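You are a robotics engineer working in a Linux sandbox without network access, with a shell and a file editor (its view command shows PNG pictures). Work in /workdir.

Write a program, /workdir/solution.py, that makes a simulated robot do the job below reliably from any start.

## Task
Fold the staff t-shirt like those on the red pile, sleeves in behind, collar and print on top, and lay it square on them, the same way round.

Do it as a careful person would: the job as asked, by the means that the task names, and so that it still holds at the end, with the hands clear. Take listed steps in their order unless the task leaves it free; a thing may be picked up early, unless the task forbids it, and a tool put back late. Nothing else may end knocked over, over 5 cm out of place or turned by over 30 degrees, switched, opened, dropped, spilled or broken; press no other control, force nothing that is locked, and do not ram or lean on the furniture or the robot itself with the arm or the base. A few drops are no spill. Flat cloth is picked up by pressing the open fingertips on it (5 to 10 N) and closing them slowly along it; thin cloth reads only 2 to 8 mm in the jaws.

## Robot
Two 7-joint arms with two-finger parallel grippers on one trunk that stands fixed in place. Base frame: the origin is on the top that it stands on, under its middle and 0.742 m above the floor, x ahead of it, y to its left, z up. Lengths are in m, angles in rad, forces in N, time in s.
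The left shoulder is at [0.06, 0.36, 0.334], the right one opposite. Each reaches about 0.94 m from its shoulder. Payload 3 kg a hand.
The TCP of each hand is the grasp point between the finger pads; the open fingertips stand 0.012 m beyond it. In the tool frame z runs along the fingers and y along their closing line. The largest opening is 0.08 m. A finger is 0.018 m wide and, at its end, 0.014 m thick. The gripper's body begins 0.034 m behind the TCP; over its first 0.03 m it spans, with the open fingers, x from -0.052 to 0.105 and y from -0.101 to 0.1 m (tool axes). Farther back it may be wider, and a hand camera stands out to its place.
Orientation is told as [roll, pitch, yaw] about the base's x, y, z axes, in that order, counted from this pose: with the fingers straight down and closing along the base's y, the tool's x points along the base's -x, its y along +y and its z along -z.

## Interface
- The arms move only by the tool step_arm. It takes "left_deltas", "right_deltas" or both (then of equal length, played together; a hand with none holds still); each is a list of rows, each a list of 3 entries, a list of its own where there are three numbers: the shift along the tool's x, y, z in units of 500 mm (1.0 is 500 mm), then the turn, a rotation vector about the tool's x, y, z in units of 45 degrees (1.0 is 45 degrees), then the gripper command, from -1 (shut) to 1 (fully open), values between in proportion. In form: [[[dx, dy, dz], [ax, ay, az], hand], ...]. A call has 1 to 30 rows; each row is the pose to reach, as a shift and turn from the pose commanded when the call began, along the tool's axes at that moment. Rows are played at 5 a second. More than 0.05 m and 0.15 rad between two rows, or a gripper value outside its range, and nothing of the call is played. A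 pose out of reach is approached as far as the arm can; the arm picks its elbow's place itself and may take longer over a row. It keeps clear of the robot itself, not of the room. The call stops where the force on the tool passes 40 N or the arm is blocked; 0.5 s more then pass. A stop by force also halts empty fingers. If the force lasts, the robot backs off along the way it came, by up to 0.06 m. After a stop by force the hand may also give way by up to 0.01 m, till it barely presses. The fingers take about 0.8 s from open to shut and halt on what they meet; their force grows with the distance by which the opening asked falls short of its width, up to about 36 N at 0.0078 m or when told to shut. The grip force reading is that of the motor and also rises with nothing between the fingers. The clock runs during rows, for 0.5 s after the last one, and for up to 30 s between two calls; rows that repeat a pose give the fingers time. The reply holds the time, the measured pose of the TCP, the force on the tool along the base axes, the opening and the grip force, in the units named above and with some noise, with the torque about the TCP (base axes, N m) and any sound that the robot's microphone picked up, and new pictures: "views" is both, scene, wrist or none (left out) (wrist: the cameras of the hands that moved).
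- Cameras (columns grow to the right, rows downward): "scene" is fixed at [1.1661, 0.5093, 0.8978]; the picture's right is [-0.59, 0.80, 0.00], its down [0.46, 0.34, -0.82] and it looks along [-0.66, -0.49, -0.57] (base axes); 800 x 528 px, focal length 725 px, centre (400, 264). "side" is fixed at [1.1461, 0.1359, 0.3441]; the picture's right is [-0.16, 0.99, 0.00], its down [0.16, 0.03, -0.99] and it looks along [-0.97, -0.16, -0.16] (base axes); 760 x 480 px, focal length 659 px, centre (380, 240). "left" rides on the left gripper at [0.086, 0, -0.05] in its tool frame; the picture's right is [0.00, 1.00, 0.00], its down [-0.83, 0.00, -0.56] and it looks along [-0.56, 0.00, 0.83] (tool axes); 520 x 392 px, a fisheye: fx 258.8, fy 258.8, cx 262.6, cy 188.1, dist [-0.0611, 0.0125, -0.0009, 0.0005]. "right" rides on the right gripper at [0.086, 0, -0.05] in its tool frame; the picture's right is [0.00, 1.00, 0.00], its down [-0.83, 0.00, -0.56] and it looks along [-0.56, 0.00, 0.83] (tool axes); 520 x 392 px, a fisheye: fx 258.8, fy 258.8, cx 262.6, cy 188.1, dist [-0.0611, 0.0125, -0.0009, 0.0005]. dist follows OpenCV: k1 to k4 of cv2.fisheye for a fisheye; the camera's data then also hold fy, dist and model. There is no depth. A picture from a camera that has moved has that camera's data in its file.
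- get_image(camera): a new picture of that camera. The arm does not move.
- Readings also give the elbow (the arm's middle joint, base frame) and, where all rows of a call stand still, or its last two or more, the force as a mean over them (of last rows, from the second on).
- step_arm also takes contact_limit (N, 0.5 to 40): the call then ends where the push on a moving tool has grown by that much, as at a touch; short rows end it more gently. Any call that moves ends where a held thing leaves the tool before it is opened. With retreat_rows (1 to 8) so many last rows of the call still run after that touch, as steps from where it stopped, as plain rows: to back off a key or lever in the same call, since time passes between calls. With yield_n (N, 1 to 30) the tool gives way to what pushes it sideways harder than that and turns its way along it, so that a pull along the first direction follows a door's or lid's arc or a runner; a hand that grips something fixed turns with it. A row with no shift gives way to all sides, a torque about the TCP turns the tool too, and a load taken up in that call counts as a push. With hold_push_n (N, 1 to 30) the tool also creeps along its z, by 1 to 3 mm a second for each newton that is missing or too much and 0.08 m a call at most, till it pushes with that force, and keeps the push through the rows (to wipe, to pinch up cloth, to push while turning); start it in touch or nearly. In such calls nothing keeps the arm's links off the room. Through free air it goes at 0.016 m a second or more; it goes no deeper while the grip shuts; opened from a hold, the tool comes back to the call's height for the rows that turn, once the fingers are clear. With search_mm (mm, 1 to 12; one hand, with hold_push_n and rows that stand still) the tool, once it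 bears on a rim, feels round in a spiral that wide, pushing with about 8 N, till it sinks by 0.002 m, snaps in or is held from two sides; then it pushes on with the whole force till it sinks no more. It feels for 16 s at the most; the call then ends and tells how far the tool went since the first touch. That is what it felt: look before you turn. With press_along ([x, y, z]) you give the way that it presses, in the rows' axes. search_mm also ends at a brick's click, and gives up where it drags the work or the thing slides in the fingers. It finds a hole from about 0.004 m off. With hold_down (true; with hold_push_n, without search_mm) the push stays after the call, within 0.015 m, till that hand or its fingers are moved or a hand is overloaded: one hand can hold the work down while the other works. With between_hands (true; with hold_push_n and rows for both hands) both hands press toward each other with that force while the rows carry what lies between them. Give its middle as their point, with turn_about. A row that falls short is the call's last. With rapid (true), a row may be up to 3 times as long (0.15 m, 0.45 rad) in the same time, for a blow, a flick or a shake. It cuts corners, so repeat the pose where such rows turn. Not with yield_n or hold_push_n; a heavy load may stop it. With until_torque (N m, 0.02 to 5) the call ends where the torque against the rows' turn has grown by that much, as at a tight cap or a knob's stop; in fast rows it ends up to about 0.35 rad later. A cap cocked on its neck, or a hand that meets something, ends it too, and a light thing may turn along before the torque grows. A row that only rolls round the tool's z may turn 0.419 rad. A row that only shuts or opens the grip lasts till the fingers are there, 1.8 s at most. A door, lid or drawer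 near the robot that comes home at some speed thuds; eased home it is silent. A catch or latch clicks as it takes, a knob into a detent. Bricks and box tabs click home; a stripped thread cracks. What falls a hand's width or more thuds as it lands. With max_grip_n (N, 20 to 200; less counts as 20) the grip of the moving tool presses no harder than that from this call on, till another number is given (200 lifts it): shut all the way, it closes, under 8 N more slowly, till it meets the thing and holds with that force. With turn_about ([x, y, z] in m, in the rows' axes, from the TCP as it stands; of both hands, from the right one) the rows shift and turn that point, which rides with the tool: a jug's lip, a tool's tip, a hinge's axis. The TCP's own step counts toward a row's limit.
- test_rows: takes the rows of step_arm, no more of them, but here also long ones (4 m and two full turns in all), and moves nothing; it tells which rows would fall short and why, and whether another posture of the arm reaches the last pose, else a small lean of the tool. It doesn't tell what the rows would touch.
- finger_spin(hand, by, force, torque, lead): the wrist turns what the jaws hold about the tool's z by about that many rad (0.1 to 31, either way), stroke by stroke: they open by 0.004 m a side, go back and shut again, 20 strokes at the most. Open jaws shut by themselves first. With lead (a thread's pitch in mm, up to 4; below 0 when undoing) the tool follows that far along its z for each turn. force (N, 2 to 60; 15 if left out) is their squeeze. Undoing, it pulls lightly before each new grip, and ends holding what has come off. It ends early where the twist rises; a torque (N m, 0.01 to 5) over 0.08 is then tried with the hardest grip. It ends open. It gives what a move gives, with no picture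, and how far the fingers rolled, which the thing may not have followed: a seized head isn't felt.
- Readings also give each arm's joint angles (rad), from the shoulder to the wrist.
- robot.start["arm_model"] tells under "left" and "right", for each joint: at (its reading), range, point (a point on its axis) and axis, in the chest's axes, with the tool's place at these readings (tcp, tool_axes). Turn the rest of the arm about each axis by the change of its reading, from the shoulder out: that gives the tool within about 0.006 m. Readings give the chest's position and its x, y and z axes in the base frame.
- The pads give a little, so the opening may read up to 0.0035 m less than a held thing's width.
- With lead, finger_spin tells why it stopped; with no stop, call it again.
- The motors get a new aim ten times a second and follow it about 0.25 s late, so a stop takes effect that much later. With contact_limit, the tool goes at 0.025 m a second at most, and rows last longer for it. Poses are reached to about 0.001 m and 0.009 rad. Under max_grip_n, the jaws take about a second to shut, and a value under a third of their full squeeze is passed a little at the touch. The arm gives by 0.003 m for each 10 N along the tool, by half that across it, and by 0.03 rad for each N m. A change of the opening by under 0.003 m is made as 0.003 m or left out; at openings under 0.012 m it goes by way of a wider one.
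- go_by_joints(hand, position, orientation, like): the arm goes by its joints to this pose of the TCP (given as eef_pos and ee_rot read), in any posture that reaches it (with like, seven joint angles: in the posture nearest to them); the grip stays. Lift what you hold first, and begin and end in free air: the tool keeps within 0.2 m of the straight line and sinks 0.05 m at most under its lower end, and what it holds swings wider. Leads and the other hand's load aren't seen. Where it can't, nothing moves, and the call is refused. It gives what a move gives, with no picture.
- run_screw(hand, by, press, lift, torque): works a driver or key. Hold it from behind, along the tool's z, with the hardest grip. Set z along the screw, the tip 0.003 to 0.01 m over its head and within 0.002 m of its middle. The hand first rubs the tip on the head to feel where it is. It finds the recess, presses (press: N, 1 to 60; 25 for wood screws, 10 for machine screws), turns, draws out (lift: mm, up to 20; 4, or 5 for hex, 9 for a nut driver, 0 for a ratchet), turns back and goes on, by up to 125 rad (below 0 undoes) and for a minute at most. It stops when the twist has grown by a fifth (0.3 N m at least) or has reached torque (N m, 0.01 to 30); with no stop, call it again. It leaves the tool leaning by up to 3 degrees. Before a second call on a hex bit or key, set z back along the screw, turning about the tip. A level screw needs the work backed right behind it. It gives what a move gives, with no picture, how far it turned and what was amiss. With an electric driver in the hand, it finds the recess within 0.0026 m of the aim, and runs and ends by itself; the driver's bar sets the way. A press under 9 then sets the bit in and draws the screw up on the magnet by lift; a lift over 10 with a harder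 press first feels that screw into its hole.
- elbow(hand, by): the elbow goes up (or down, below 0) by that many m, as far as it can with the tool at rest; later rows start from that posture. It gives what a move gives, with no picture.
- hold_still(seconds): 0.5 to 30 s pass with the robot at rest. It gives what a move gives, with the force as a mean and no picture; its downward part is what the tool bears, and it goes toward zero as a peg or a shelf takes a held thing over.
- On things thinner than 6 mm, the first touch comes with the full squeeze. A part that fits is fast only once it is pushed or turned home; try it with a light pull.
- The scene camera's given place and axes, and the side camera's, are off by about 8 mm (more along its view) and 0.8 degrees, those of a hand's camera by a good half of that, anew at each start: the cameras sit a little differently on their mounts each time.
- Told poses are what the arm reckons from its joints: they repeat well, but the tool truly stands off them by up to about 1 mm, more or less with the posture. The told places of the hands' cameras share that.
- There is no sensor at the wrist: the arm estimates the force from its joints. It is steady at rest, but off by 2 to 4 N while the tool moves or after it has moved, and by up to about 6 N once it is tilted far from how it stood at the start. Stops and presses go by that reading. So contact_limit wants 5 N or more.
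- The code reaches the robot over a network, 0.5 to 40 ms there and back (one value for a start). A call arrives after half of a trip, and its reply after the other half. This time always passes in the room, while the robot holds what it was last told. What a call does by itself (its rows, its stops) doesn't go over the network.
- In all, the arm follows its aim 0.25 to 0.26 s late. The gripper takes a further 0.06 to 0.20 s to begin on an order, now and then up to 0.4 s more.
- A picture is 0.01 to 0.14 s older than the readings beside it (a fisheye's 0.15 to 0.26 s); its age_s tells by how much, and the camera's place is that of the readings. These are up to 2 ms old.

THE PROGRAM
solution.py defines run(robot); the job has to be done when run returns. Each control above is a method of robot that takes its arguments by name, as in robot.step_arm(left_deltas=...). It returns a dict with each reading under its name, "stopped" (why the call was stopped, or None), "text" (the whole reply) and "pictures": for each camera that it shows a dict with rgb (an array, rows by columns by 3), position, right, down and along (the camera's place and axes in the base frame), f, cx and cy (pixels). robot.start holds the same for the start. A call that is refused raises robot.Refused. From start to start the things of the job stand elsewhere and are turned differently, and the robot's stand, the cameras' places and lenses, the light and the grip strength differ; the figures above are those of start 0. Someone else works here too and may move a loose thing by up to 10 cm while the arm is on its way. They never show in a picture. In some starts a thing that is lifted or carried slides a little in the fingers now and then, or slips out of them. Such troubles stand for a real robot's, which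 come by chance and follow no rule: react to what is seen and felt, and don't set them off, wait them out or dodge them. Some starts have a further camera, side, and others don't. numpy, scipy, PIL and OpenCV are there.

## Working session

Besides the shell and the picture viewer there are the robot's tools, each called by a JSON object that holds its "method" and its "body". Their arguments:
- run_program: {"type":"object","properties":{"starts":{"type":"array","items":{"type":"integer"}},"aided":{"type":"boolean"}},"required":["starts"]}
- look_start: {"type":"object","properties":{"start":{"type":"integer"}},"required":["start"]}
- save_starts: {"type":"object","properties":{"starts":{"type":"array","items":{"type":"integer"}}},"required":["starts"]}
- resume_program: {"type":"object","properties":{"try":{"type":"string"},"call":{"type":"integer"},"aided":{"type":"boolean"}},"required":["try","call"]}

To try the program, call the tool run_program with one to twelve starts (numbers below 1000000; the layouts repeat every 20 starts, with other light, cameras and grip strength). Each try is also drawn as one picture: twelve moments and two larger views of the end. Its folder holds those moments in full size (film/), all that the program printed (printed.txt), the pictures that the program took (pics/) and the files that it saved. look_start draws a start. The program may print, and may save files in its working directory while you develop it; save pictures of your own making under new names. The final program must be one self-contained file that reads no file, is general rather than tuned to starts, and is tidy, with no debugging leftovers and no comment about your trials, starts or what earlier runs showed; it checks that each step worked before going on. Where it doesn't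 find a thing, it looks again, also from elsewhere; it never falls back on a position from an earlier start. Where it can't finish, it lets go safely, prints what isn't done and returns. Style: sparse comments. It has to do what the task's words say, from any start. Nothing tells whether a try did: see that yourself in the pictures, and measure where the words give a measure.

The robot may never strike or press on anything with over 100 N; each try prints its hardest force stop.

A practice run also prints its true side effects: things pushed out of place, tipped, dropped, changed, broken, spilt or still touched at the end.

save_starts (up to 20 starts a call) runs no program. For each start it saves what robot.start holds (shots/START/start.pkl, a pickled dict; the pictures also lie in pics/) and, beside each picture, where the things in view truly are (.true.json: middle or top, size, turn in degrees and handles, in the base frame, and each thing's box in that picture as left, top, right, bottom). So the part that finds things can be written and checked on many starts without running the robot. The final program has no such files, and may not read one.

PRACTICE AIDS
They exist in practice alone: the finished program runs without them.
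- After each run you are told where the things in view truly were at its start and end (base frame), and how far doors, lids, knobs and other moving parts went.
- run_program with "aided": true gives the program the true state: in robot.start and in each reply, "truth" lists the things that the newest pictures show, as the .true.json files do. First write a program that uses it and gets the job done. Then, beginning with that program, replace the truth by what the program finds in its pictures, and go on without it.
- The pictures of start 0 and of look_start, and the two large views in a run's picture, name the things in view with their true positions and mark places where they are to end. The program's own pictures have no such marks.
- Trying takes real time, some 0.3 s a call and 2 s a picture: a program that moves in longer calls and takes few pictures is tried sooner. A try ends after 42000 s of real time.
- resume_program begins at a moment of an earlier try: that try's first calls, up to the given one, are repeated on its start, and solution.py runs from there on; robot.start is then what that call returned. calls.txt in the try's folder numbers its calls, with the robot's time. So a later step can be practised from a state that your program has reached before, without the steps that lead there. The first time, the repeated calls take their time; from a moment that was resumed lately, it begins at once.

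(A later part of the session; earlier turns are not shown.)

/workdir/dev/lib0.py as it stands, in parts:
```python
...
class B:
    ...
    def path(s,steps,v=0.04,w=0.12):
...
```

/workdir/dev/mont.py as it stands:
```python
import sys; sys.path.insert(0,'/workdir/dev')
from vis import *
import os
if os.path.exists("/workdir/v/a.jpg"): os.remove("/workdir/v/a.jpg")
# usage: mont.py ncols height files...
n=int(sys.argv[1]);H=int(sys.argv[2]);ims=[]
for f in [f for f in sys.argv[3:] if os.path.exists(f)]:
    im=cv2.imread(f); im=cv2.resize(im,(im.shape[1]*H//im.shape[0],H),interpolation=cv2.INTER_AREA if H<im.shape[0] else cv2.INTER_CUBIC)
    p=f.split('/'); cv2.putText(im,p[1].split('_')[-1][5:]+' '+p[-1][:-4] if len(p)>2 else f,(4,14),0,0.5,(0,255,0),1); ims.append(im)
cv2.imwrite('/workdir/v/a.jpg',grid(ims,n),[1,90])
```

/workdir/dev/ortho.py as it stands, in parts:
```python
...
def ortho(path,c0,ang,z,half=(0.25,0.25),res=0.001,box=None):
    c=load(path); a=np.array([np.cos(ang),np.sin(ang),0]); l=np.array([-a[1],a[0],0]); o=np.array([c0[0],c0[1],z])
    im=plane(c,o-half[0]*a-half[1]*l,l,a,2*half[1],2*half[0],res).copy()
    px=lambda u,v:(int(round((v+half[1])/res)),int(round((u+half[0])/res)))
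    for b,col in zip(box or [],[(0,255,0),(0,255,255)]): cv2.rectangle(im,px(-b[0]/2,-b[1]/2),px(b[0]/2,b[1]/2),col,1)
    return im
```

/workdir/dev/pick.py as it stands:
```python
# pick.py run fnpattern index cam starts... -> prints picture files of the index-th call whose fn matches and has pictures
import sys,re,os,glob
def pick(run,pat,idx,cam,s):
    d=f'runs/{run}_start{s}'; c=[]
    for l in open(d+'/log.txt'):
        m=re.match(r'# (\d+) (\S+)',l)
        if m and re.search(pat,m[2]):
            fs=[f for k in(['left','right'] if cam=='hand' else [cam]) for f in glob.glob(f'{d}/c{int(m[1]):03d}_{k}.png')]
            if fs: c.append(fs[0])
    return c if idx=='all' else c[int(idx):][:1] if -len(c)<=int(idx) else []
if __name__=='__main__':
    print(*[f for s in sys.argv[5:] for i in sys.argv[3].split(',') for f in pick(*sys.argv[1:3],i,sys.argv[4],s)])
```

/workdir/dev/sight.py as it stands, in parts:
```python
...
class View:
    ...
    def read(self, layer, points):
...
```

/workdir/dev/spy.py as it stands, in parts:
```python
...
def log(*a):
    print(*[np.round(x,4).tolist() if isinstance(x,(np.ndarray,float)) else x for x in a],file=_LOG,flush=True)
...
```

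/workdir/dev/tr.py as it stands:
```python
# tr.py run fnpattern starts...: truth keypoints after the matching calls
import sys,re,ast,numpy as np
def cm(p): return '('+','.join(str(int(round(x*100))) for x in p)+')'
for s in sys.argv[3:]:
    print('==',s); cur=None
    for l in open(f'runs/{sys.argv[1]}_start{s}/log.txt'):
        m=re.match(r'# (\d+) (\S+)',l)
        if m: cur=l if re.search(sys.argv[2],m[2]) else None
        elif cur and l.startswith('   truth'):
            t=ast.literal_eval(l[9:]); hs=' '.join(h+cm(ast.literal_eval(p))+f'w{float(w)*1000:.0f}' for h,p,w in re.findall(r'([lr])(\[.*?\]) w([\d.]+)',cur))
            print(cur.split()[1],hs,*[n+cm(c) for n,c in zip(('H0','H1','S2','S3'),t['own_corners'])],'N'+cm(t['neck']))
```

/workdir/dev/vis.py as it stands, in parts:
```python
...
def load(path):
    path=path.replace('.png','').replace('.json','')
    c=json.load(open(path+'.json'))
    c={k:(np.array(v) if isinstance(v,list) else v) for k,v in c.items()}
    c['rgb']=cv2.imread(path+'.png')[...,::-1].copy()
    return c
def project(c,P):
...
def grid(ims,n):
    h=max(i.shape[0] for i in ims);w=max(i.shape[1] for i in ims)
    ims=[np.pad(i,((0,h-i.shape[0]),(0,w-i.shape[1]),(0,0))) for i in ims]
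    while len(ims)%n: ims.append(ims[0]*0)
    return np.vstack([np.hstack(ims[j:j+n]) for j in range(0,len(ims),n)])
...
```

View /workdir/v/a.jpg

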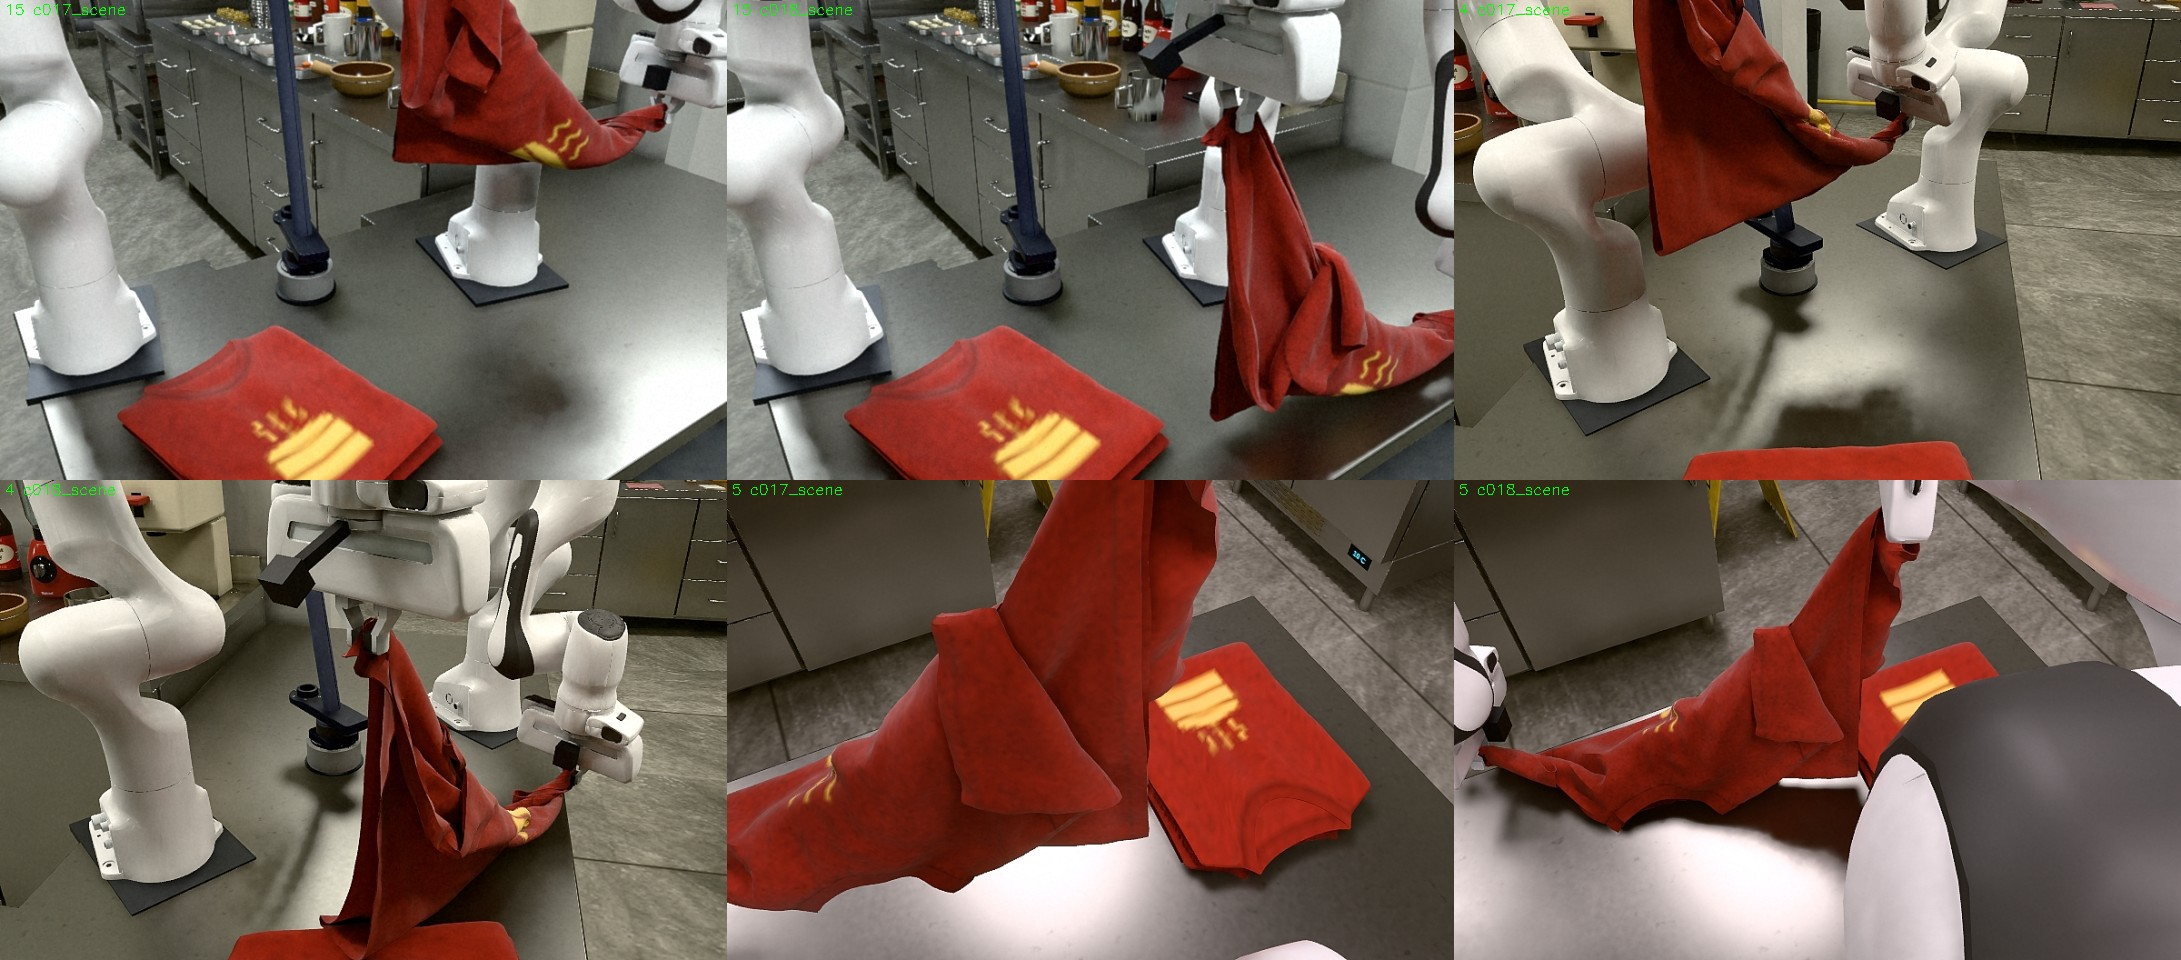

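```bash
cd /workdir && python3 dev/mont.py 5 300 $(for s in 8 12 17 14 5; do python3 dev/pick.py 012 '^halve$' all scene $s; python3 dev/pick.py 012 look/photo 6 $( [ $s = 8 ] && echo left || echo right) $s; done);  python3 dev/tr.py 012 '^halve$' 8 12 17 14 5
```

```text
== 8
27 l(23,15,70)w4 r(36,-13,70)w4 H0(37,-3,9) H1(25,15,22) S2(30,8,62) S3(34,-14,51) N(25,0,67)
28 l(15,12,68)w4 r(28,-17,68)w4 H0(36,-13,7) H1(19,10,13) S2(21,4,60) S3(26,-18,49) N(18,-4,64)
29 l(47,27,31)w4 r(61,-2,31)w4 H0(36,-15,0) H1(28,12,0) S2(53,19,23) S3(58,-2,12) N(50,11,27)
30 l(30,19,20)w4 r(44,-10,20)w4 H0(36,-15,0) H1(28,12,0) S2(38,12,13) S3(46,-9,1) N(33,3,16)
31 l(16,12,2)w4 r(29,-17,6)w4 H0(35,-15,0) H1(24,11,-1) S2(26,6,1) S3(43,-10,0) N(19,-4,2)
32 l(16,12,2)w39 r(29,-17,6)w40 H0(35,-15,0) H1(24,10,-1) S2(26,6,0) S3(43,-10,0) N(18,-4,-1)
== 12
26 l(21,-5,70)w4 r(53,-17,70)w4 H0(61,-13,10) H1(23,1,11) S2(19,-5,54) S3(52,-16,52) N(37,-14,66)
27 l(18,-13,68)w4 r(50,-25,68)w4 H0(57,-22,7) H1(20,-9,9) S2(16,-14,52) S3(49,-25,49) N(34,-22,64)
28 l(30,20,31)w4 r(62,8,31)w4 H0(57,-21,4) H1(22,-5,0) S2(28,19,15) S3(62,7,12) N(46,11,27)
29 l(24,3,20)w4 r(56,-9,20)w4 H0(57,-21,4) H1(22,-5,0) S2(21,3,4) S3(60,-2,5) N(39,-6,16)
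30 l(18,-12,2)w4 r(51,-24,6)w4 H0(57,-21,4) H1(22,-6,0) S2(20,-1,0) S3(56,-8,4) N(34,-20,1)
31 l(18,-12,2)w40 r(51,-24,6)w40 H0(57,-21,4) H1(22,-6,0) S2(20,-1,0) S3(56,-8,4) N(34,-21,0)
== 17
27 l(24,-3,70)w4 r(50,-25,70)w4 H0(55,-28,11) H1(27,1,9) S2(17,-4,54) S3(48,-29,54) N(35,-15,67)
28 l(18,-10,68)w4 r(44,-32,68)w4 H0(53,-31,9) H1(21,-2,7) S2(12,-12,51) S3(44,-35,50) N(29,-22,64)
29 l(41,18,31)w4 r(67,-4,31)w4 H0(51,-34,4) H1(21,-5,-1) S2(35,16,14) S3(66,-8,14) N(52,5,28)
30 l(29,3,14)w4 r(55,-19,14)w4 H0(51,-34,4) H1(21,-5,-1) S2(26,6,0) S3(61,-15,1) N(40,-8,10)
31 l(19,-8,2)w4 r(45,-31,6)w4 H0(51,-34,4) H1(19,-9,-1) S2(21,2,-1) S3(58,-18,4) N(32,-20,1)
32 l(19,-8,2)w40 r(45,-31,6)w40 H0(51,-34,4) H1(20,-9,-1) S2(21,2,-1) S3(58,-18,4) N(32,-21,0)
== 14
26 l(27,2,70)w4 r(47,-26,70)w4 H0(48,-26,10) H1(23,7,22) S2(20,1,57) S3(45,-29,52) N(34,-14,67)
27 l(20,-3,68)w4 r(39,-32,68)w4 H0(45,-26,8) H1(17,-2,20) S2(14,-4,54) S3(38,-33,50) N(26,-19,65)
28 l(49,17,31)w4 r(68,-11,31)w4 H0(40,-28,4) H1(31,10,2) S2(42,16,17) S3(66,-14,13) N(55,1,28)
29 l(34,7,20)w4 r(53,-22,20)w4 H0(40,-28,4) H1(31,11,2) S2(28,5,6) S3(59,-20,4) N(40,-10,17)
30 l(21,-2,2)w4 r(40,-31,7)w4 H0(40,-28,4) H1(28,10,1) S2(22,2,0) S3(55,-22,4) N(28,-18,1)
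31 l(21,-2,2)w40 r(41,-30,7)w40 H0(40,-28,4) H1(28,10,1) S2(22,2,0) S3(55,-22,4) N(28,-18,0)
== 5
26 l(27,-1,70)w4 r(49,-28,70)w4 H0(53,-25,13) H1(17,-9,24) S2(27,6,60) S3(56,-29,55) N(35,-17,63)
27 l(20,-7,68)w4 r(42,-33,68)w4 H0(50,-23,12) H1(15,-8,20) S2(20,0,58) S3(50,-34,53) N(28,-23,62)
28 l(47,16,31)w4 r(70,-10,31)w4 H0(47,-23,3) H1(31,0,1) S2(47,22,21) S3(76,-12,16) N(55,0,25)
29 l(33,4,20)w4 r(55,-22,20)w4 H0(47,-23,3) H1(31,0,0) S2(33,11,11) S3(65,-24,6) N(41,-12,14)
30 l(21,-6,2)w4 r(44,-32,6)w4 H0(48,-24,2) H1(28,-3,0) S2(21,4,3) S3(60,-31,3) N(30,-21,0)
31 l(21,-6,2)w40 r(44,-32,6)w40 H0(48,-24,2) H1(28,-3,0) S2(20,4,1) S3(60,-31,3) N(29,-22,0)
```

View /workdir/v/a.jpg

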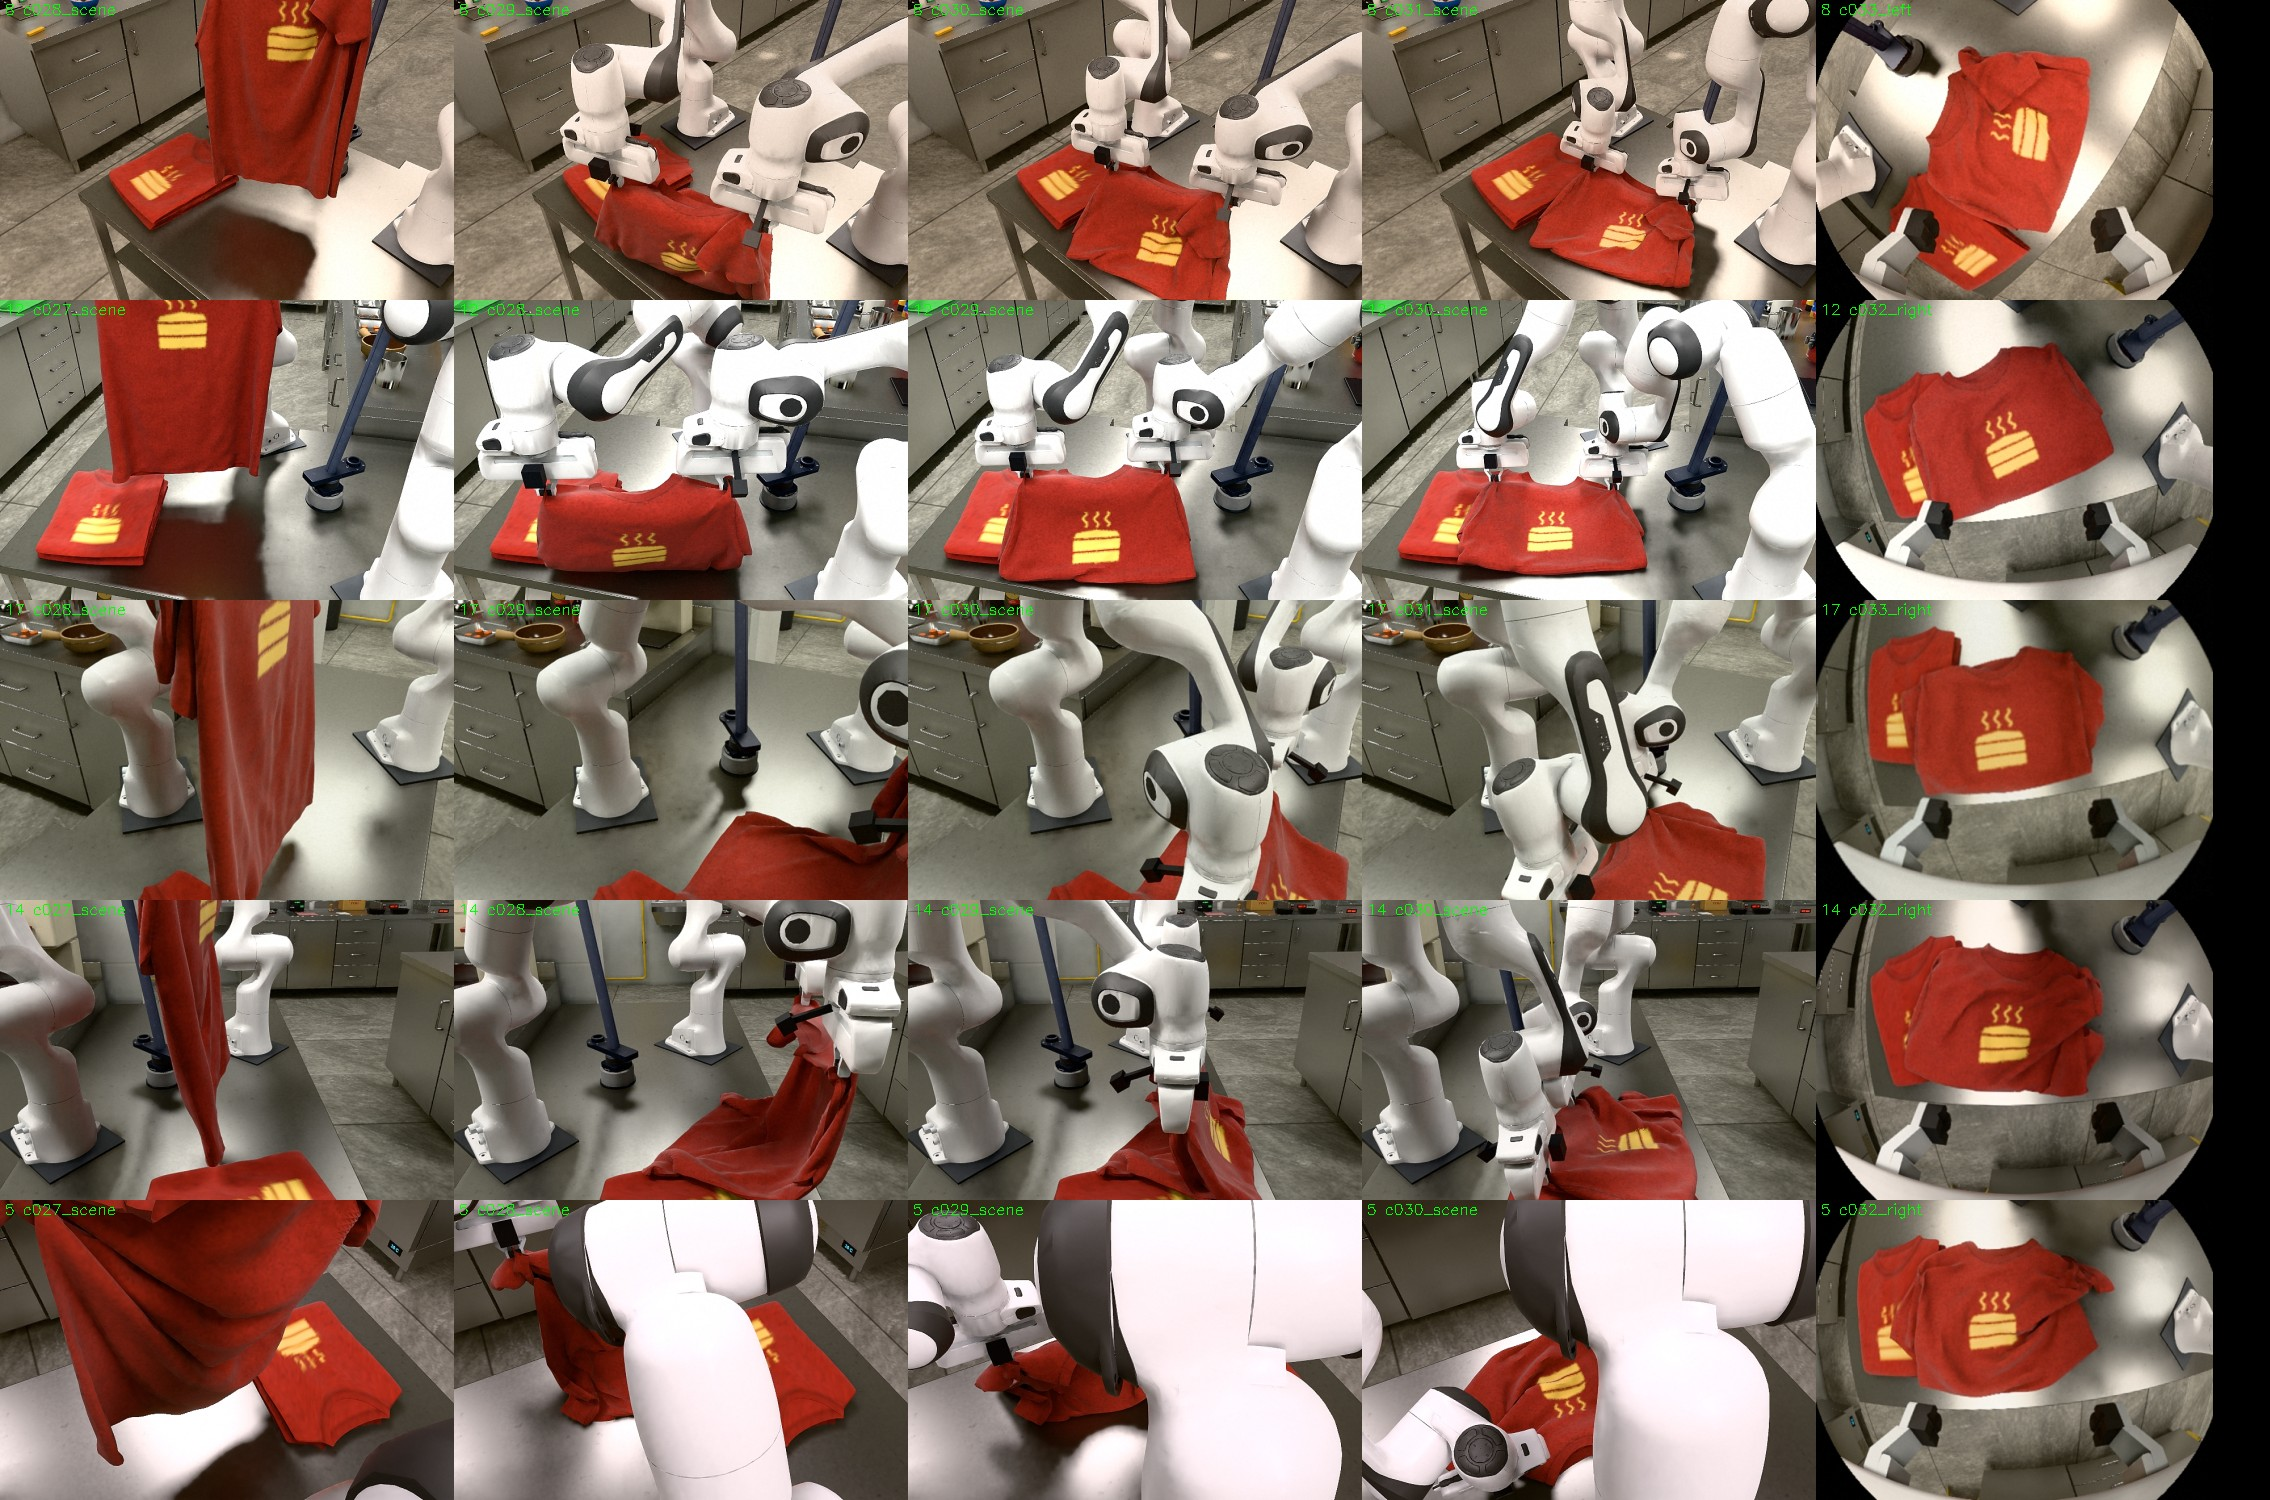

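```bash
cd /workdir && cat dev/ortho.py dev/vis.py; cat > /tmp/z.py <<'E'
import sys,re,ast; sys.path.insert(0,'dev')
from vis import *; from ortho import ortho; from pick import pick
def truths(d):
    T={};n=0
    for l in open(d+'/log.txt'):
        if l.startswith('# '): n=int(l.split()[1])
        elif l.startswith('   truth'): T[n]=ast.literal_eval(l[9:])
    return T
ims=[]
for s in (6,9,13,15,8,5,7,4,12,17,14,16):
    d=f'runs/012_start{s}'; T=truths(d); L=open(d+'/log.txt').read()
    p=ast.literal_eval(re.search(r'pinch (.*)',L)[1]); h=list(p)[0]; spot,yaw,tw,tilt,_=p[h]
    n=[k for k in T if T[k]['own_corners'][2][2]>1][-1]; t=T[n]; N=np.array(t['neck'])-[.38,0,0]
    print(s,h,'twist',tw,tilt,'neck az',round(np.degrees(np.arctan2(N[1],N[0]))%360))
    f=pick('012','look/photo',4,h,s)[0]; c=load(f[:-4]); S=np.array(T[0]['own_corners'][2])
    a=np.array([np.cos(yaw),np.sin(yaw),0]); l=np.array([-a[1],a[0],0]); v,u=np.indices((330,330)); P=np.array(spot)+[0,0,.01]+((v-110)*.0007)[...,None]*a+((u-165)*.0007)[...,None]*l
    uv=project(c,P).astype('f'); im=cv2.remap(c['rgb'],uv[...,0],uv[...,1],2); px=lambda q:(int((q-spot)@l/.0007+165),int((q-spot)@a/.0007+110))
    cv2.circle(im,px(S),4,(0,255,0),-1); y=np.array([-np.sin(yaw+tw),np.cos(yaw+tw),0]); cv2.line(im,px(spot+.03*y),px(spot-.03*y),(0,0,255),2); cv2.putText(im,str(s),(5,20),0,.7,(0,255,0),2); ims.append(im)
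cv2.imwrite('v/a.jpg',grid(ims,6)[...,::-1],[1,92])
E
python3 /tmp/z.py
```

```text
import sys; sys.path.insert(0,'/workdir/dev')
from vis import *
def ortho(path,c0,ang,z,half=(0.25,0.25),res=0.001,box=None):
    c=load(path); a=np.array([np.cos(ang),np.sin(ang),0]); l=np.array([-a[1],a[0],0]); o=np.array([c0[0],c0[1],z])
    im=plane(c,o-half[0]*a-half[1]*l,l,a,2*half[1],2*half[0],res).copy()
    px=lambda u,v:(int(round((v+half[1])/res)),int(round((u+half[0])/res)))
    for b,col in zip(box or [],[(0,255,0),(0,255,255)]): cv2.rectangle(im,px(-b[0]/2,-b[1]/2),px(b[0]/2,b[1]/2),col,1)
    return im
import numpy as np, cv2, json, pickle
def load(path):
    path=path.replace('.png','').replace('.json','')
    c=json.load(open(path+'.json'))
    c={k:(np.array(v) if isinstance(v,list) else v) for k,v in c.items()}
    c['rgb']=cv2.imread(path+'.png')[...,::-1].copy()
    return c
def project(c,P):
    d=np.asarray(P,float)-c['position']
    x,y,z=d@c['right'],d@c['down'],d@c['along']
    if c.get('model')=='fisheye':
        r=np.hypot(x,y)+1e-12; t=np.arctan2(r,z); k=c['dist']; t2=t*t
        td=t*(1+t2*(k[0]+t2*(k[1]+t2*(k[2]+t2*k[3]))))
        return np.stack([c['f']*td*x/r+c['cx'],c['fy']*td*y/r+c['cy']],-1)
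    z=np.where(z>1e-3,z,1e-6)
    return np.stack([c['f']*x/z+c['cx'],c.get('fy',c['f'])*y/z+c['cy']],-1)
def top(c,x0=-0.3,x1=0.9,y0=-0.7,y1=1.1,res=0.004,z=0):
    # rows: x decreasing (robot at the bottom), cols: y decreasing
    X,Y=np.meshgrid(np.arange(x1,x0,-res),np.arange(y1,y0,-res),indexing='ij')
    uv=project(c,np.stack([X,Y,X*0+z],-1)).astype(np.float32)
    return cv2.remap(c['rgb'],uv[...,0],uv[...,1],cv2.INTER_CUBIC),uv,X,Y
def grid(ims,n):
    h=max(i.shape[0] for i in ims);w=max(i.shape[1] for i in ims)
    ims=[np.pad(i,((0,h-i.shape[0]),(0,w-i.shape[1]),(0,0))) for i in ims]
    while len(ims)%n: ims.append(ims[0]*0)
    return np.vstack([np.hstack(ims[j:j+n]) for j in range(0,len(ims),n)])
def plane(c,o,a,b,wa,wb,res=0.0015):
    A,Bb=np.meshgrid(np.arange(0,wa,res),np.arange(0,wb,res))
    uv=project(c,np.array(o)+A[...,None]*np.array(a)+Bb[...,None]*np.array(b)).astype(np.float32)
    return cv2.remap(c['rgb'],uv[...,0],uv[...,1],cv2.INTER_CUBIC)
def dots(im,res,step=0.1):
    im=im.copy()
    for i in np.arange(0,im.shape[0],step/res):
        for j in np.arange(0,im.shape[1],step/res): cv2.circle(im,(int(j),int(i)),1,(0,255,0),-1)
    return im
6 right twist 0.0 0.0 neck az 249
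9 right twist 0.37 0.0 neck az 221
13 right twist 0.18 0.0 neck az 223
15 left twist -0.18 0.44 neck az 274
8 left twist 0.0 0.0 neck az 232
5 left twist 0.0 0.0 neck az 189
7 left twist 0.0 0.0 neck az 178
4 left twist -0.18 0.0 neck az 270
12 left twist -0.37 0.0 neck az 224
17 left twist 0.0 0.0 neck az 195
14 left twist 0.0 0.0 neck az 272
16 left twist -0.37 0.0 neck az 213
```

View /workdir/v/a.jpg

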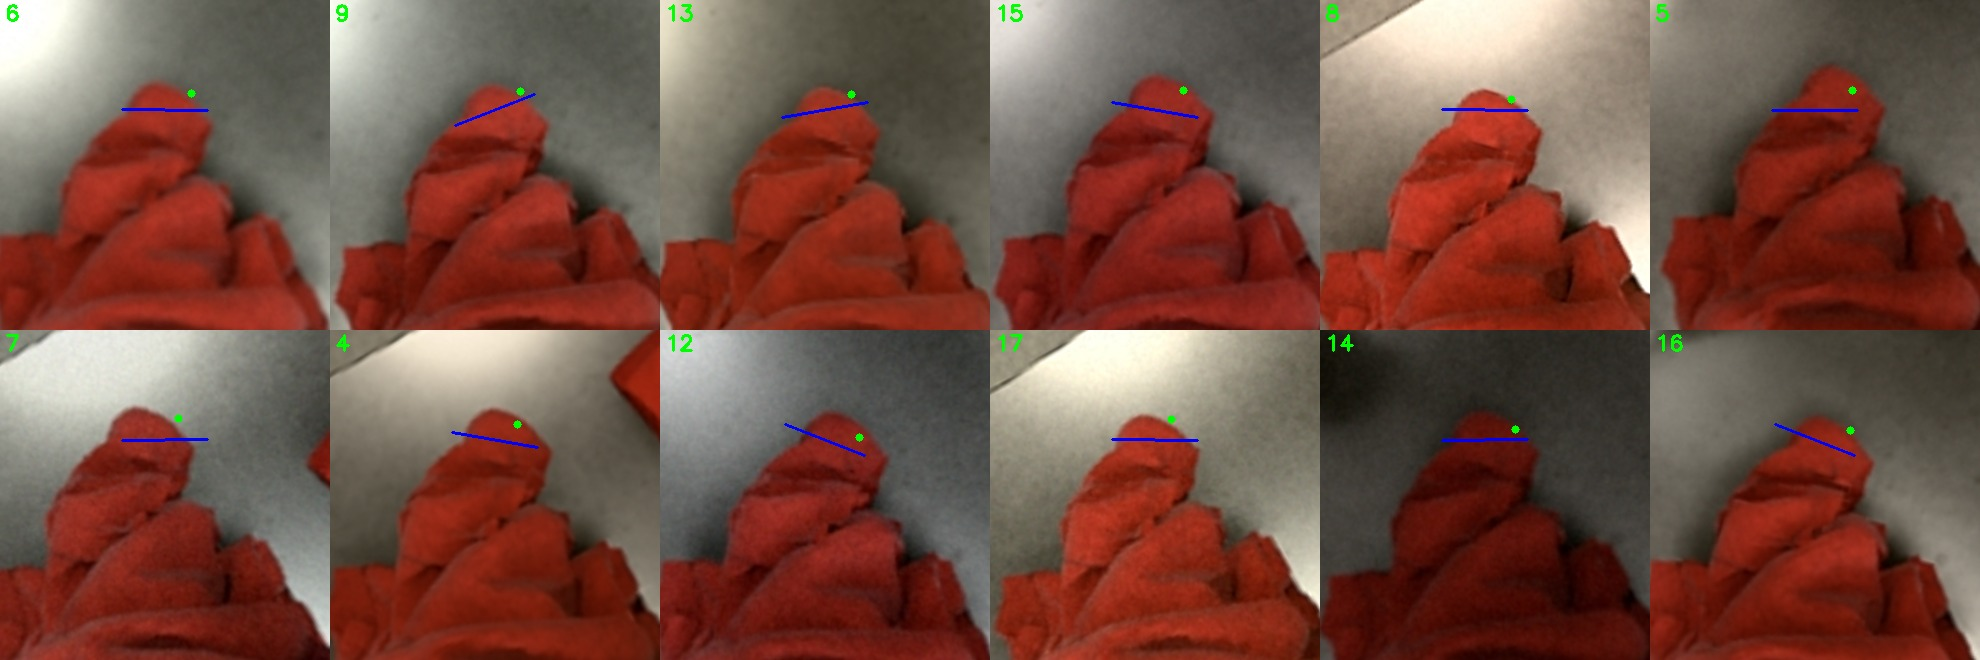

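```bash
cd /workdir && cat >> dev/pick.py <<'E'
def truths(d):
    import ast
    T={};n=0
    for l in open(d+'/log.txt'):
        if l.startswith('# '): n=int(l.split()[1])
        elif l.startswith('   truth'): T[n]=ast.literal_eval(l[9:])
    return T
def at(f):
    T=truths(os.path.dirname(f)); n=int(os.path.basename(f)[1:4]); return T[max(k for k in T if k<=n)]
E
cat > /tmp/z.py <<'E'
import sys,re,ast; sys.path.insert(0,'dev')
from vis import *; from ortho import ortho; from pick import *
ims=[]
for s in (9,8,7,12,17,14,16,0):
    f=pick('012','look/photo',5,'left' if s in(8,9) else 'right',s)[0] if s else 'runs/010_start19/c019_right.png'; t=at(f); S=np.array(t['own_corners'][2]); N=np.array(t['neck']); d=S-N
    im=ortho(f,(S+N)/2,np.arctan2(d[1],d[0])-np.pi/2-.38,.005,(.2,.22),.0008); im=(255*(im/255.)**.8).astype('uint8'); cv2.putText(im,str(s),(5,20),0,.7,(0,255,0),2); ims.append(im)
cv2.imwrite('v/a.jpg',grid(ims,4)[...,::-1],[1,92])
E
python3 /tmp/z.py
```

```text
(no output)
```

View /workdir/v/a.jpg

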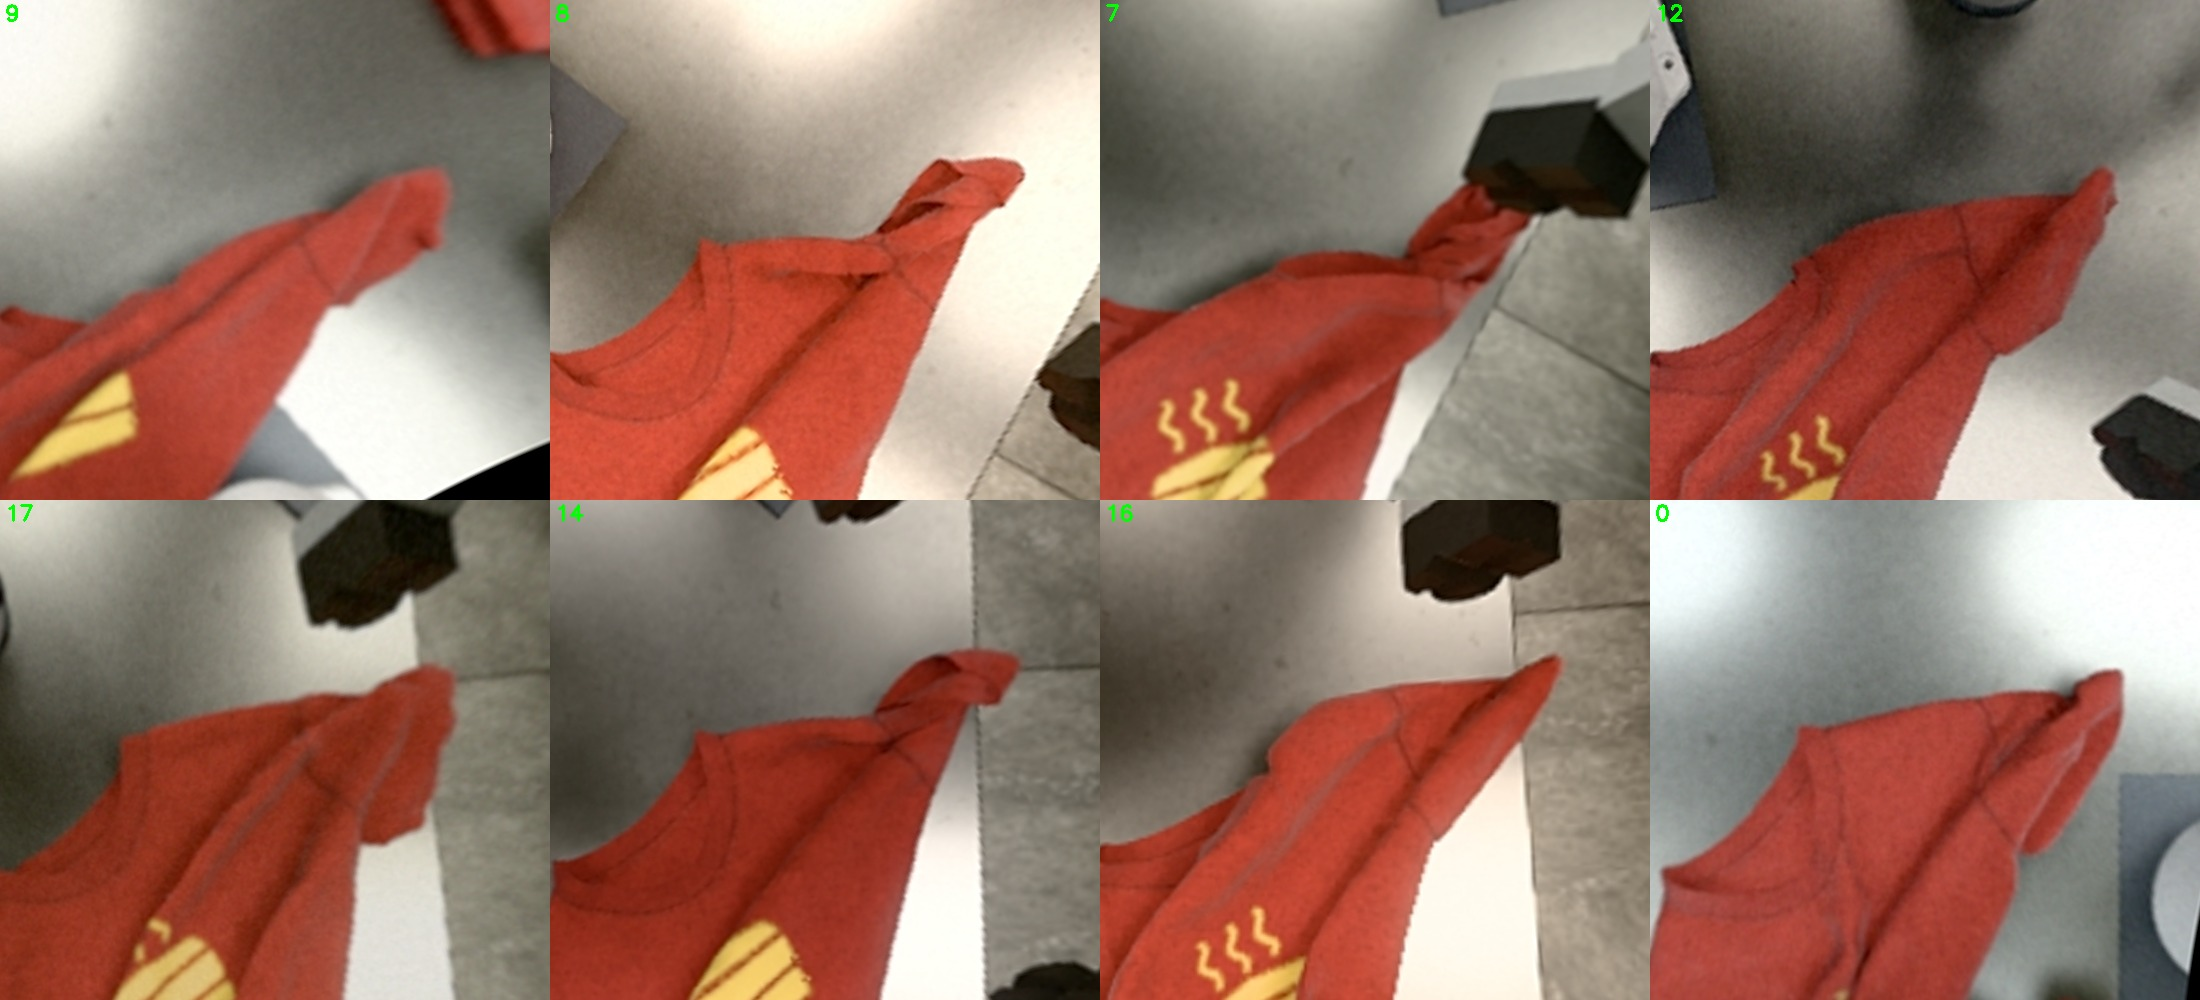

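```bash
cd /workdir && python3 dev/mont.py 3 400 $(python3 dev/pick.py 012 '^spread$' all scene 16 7 9 12)
```

```text
(no output)
```

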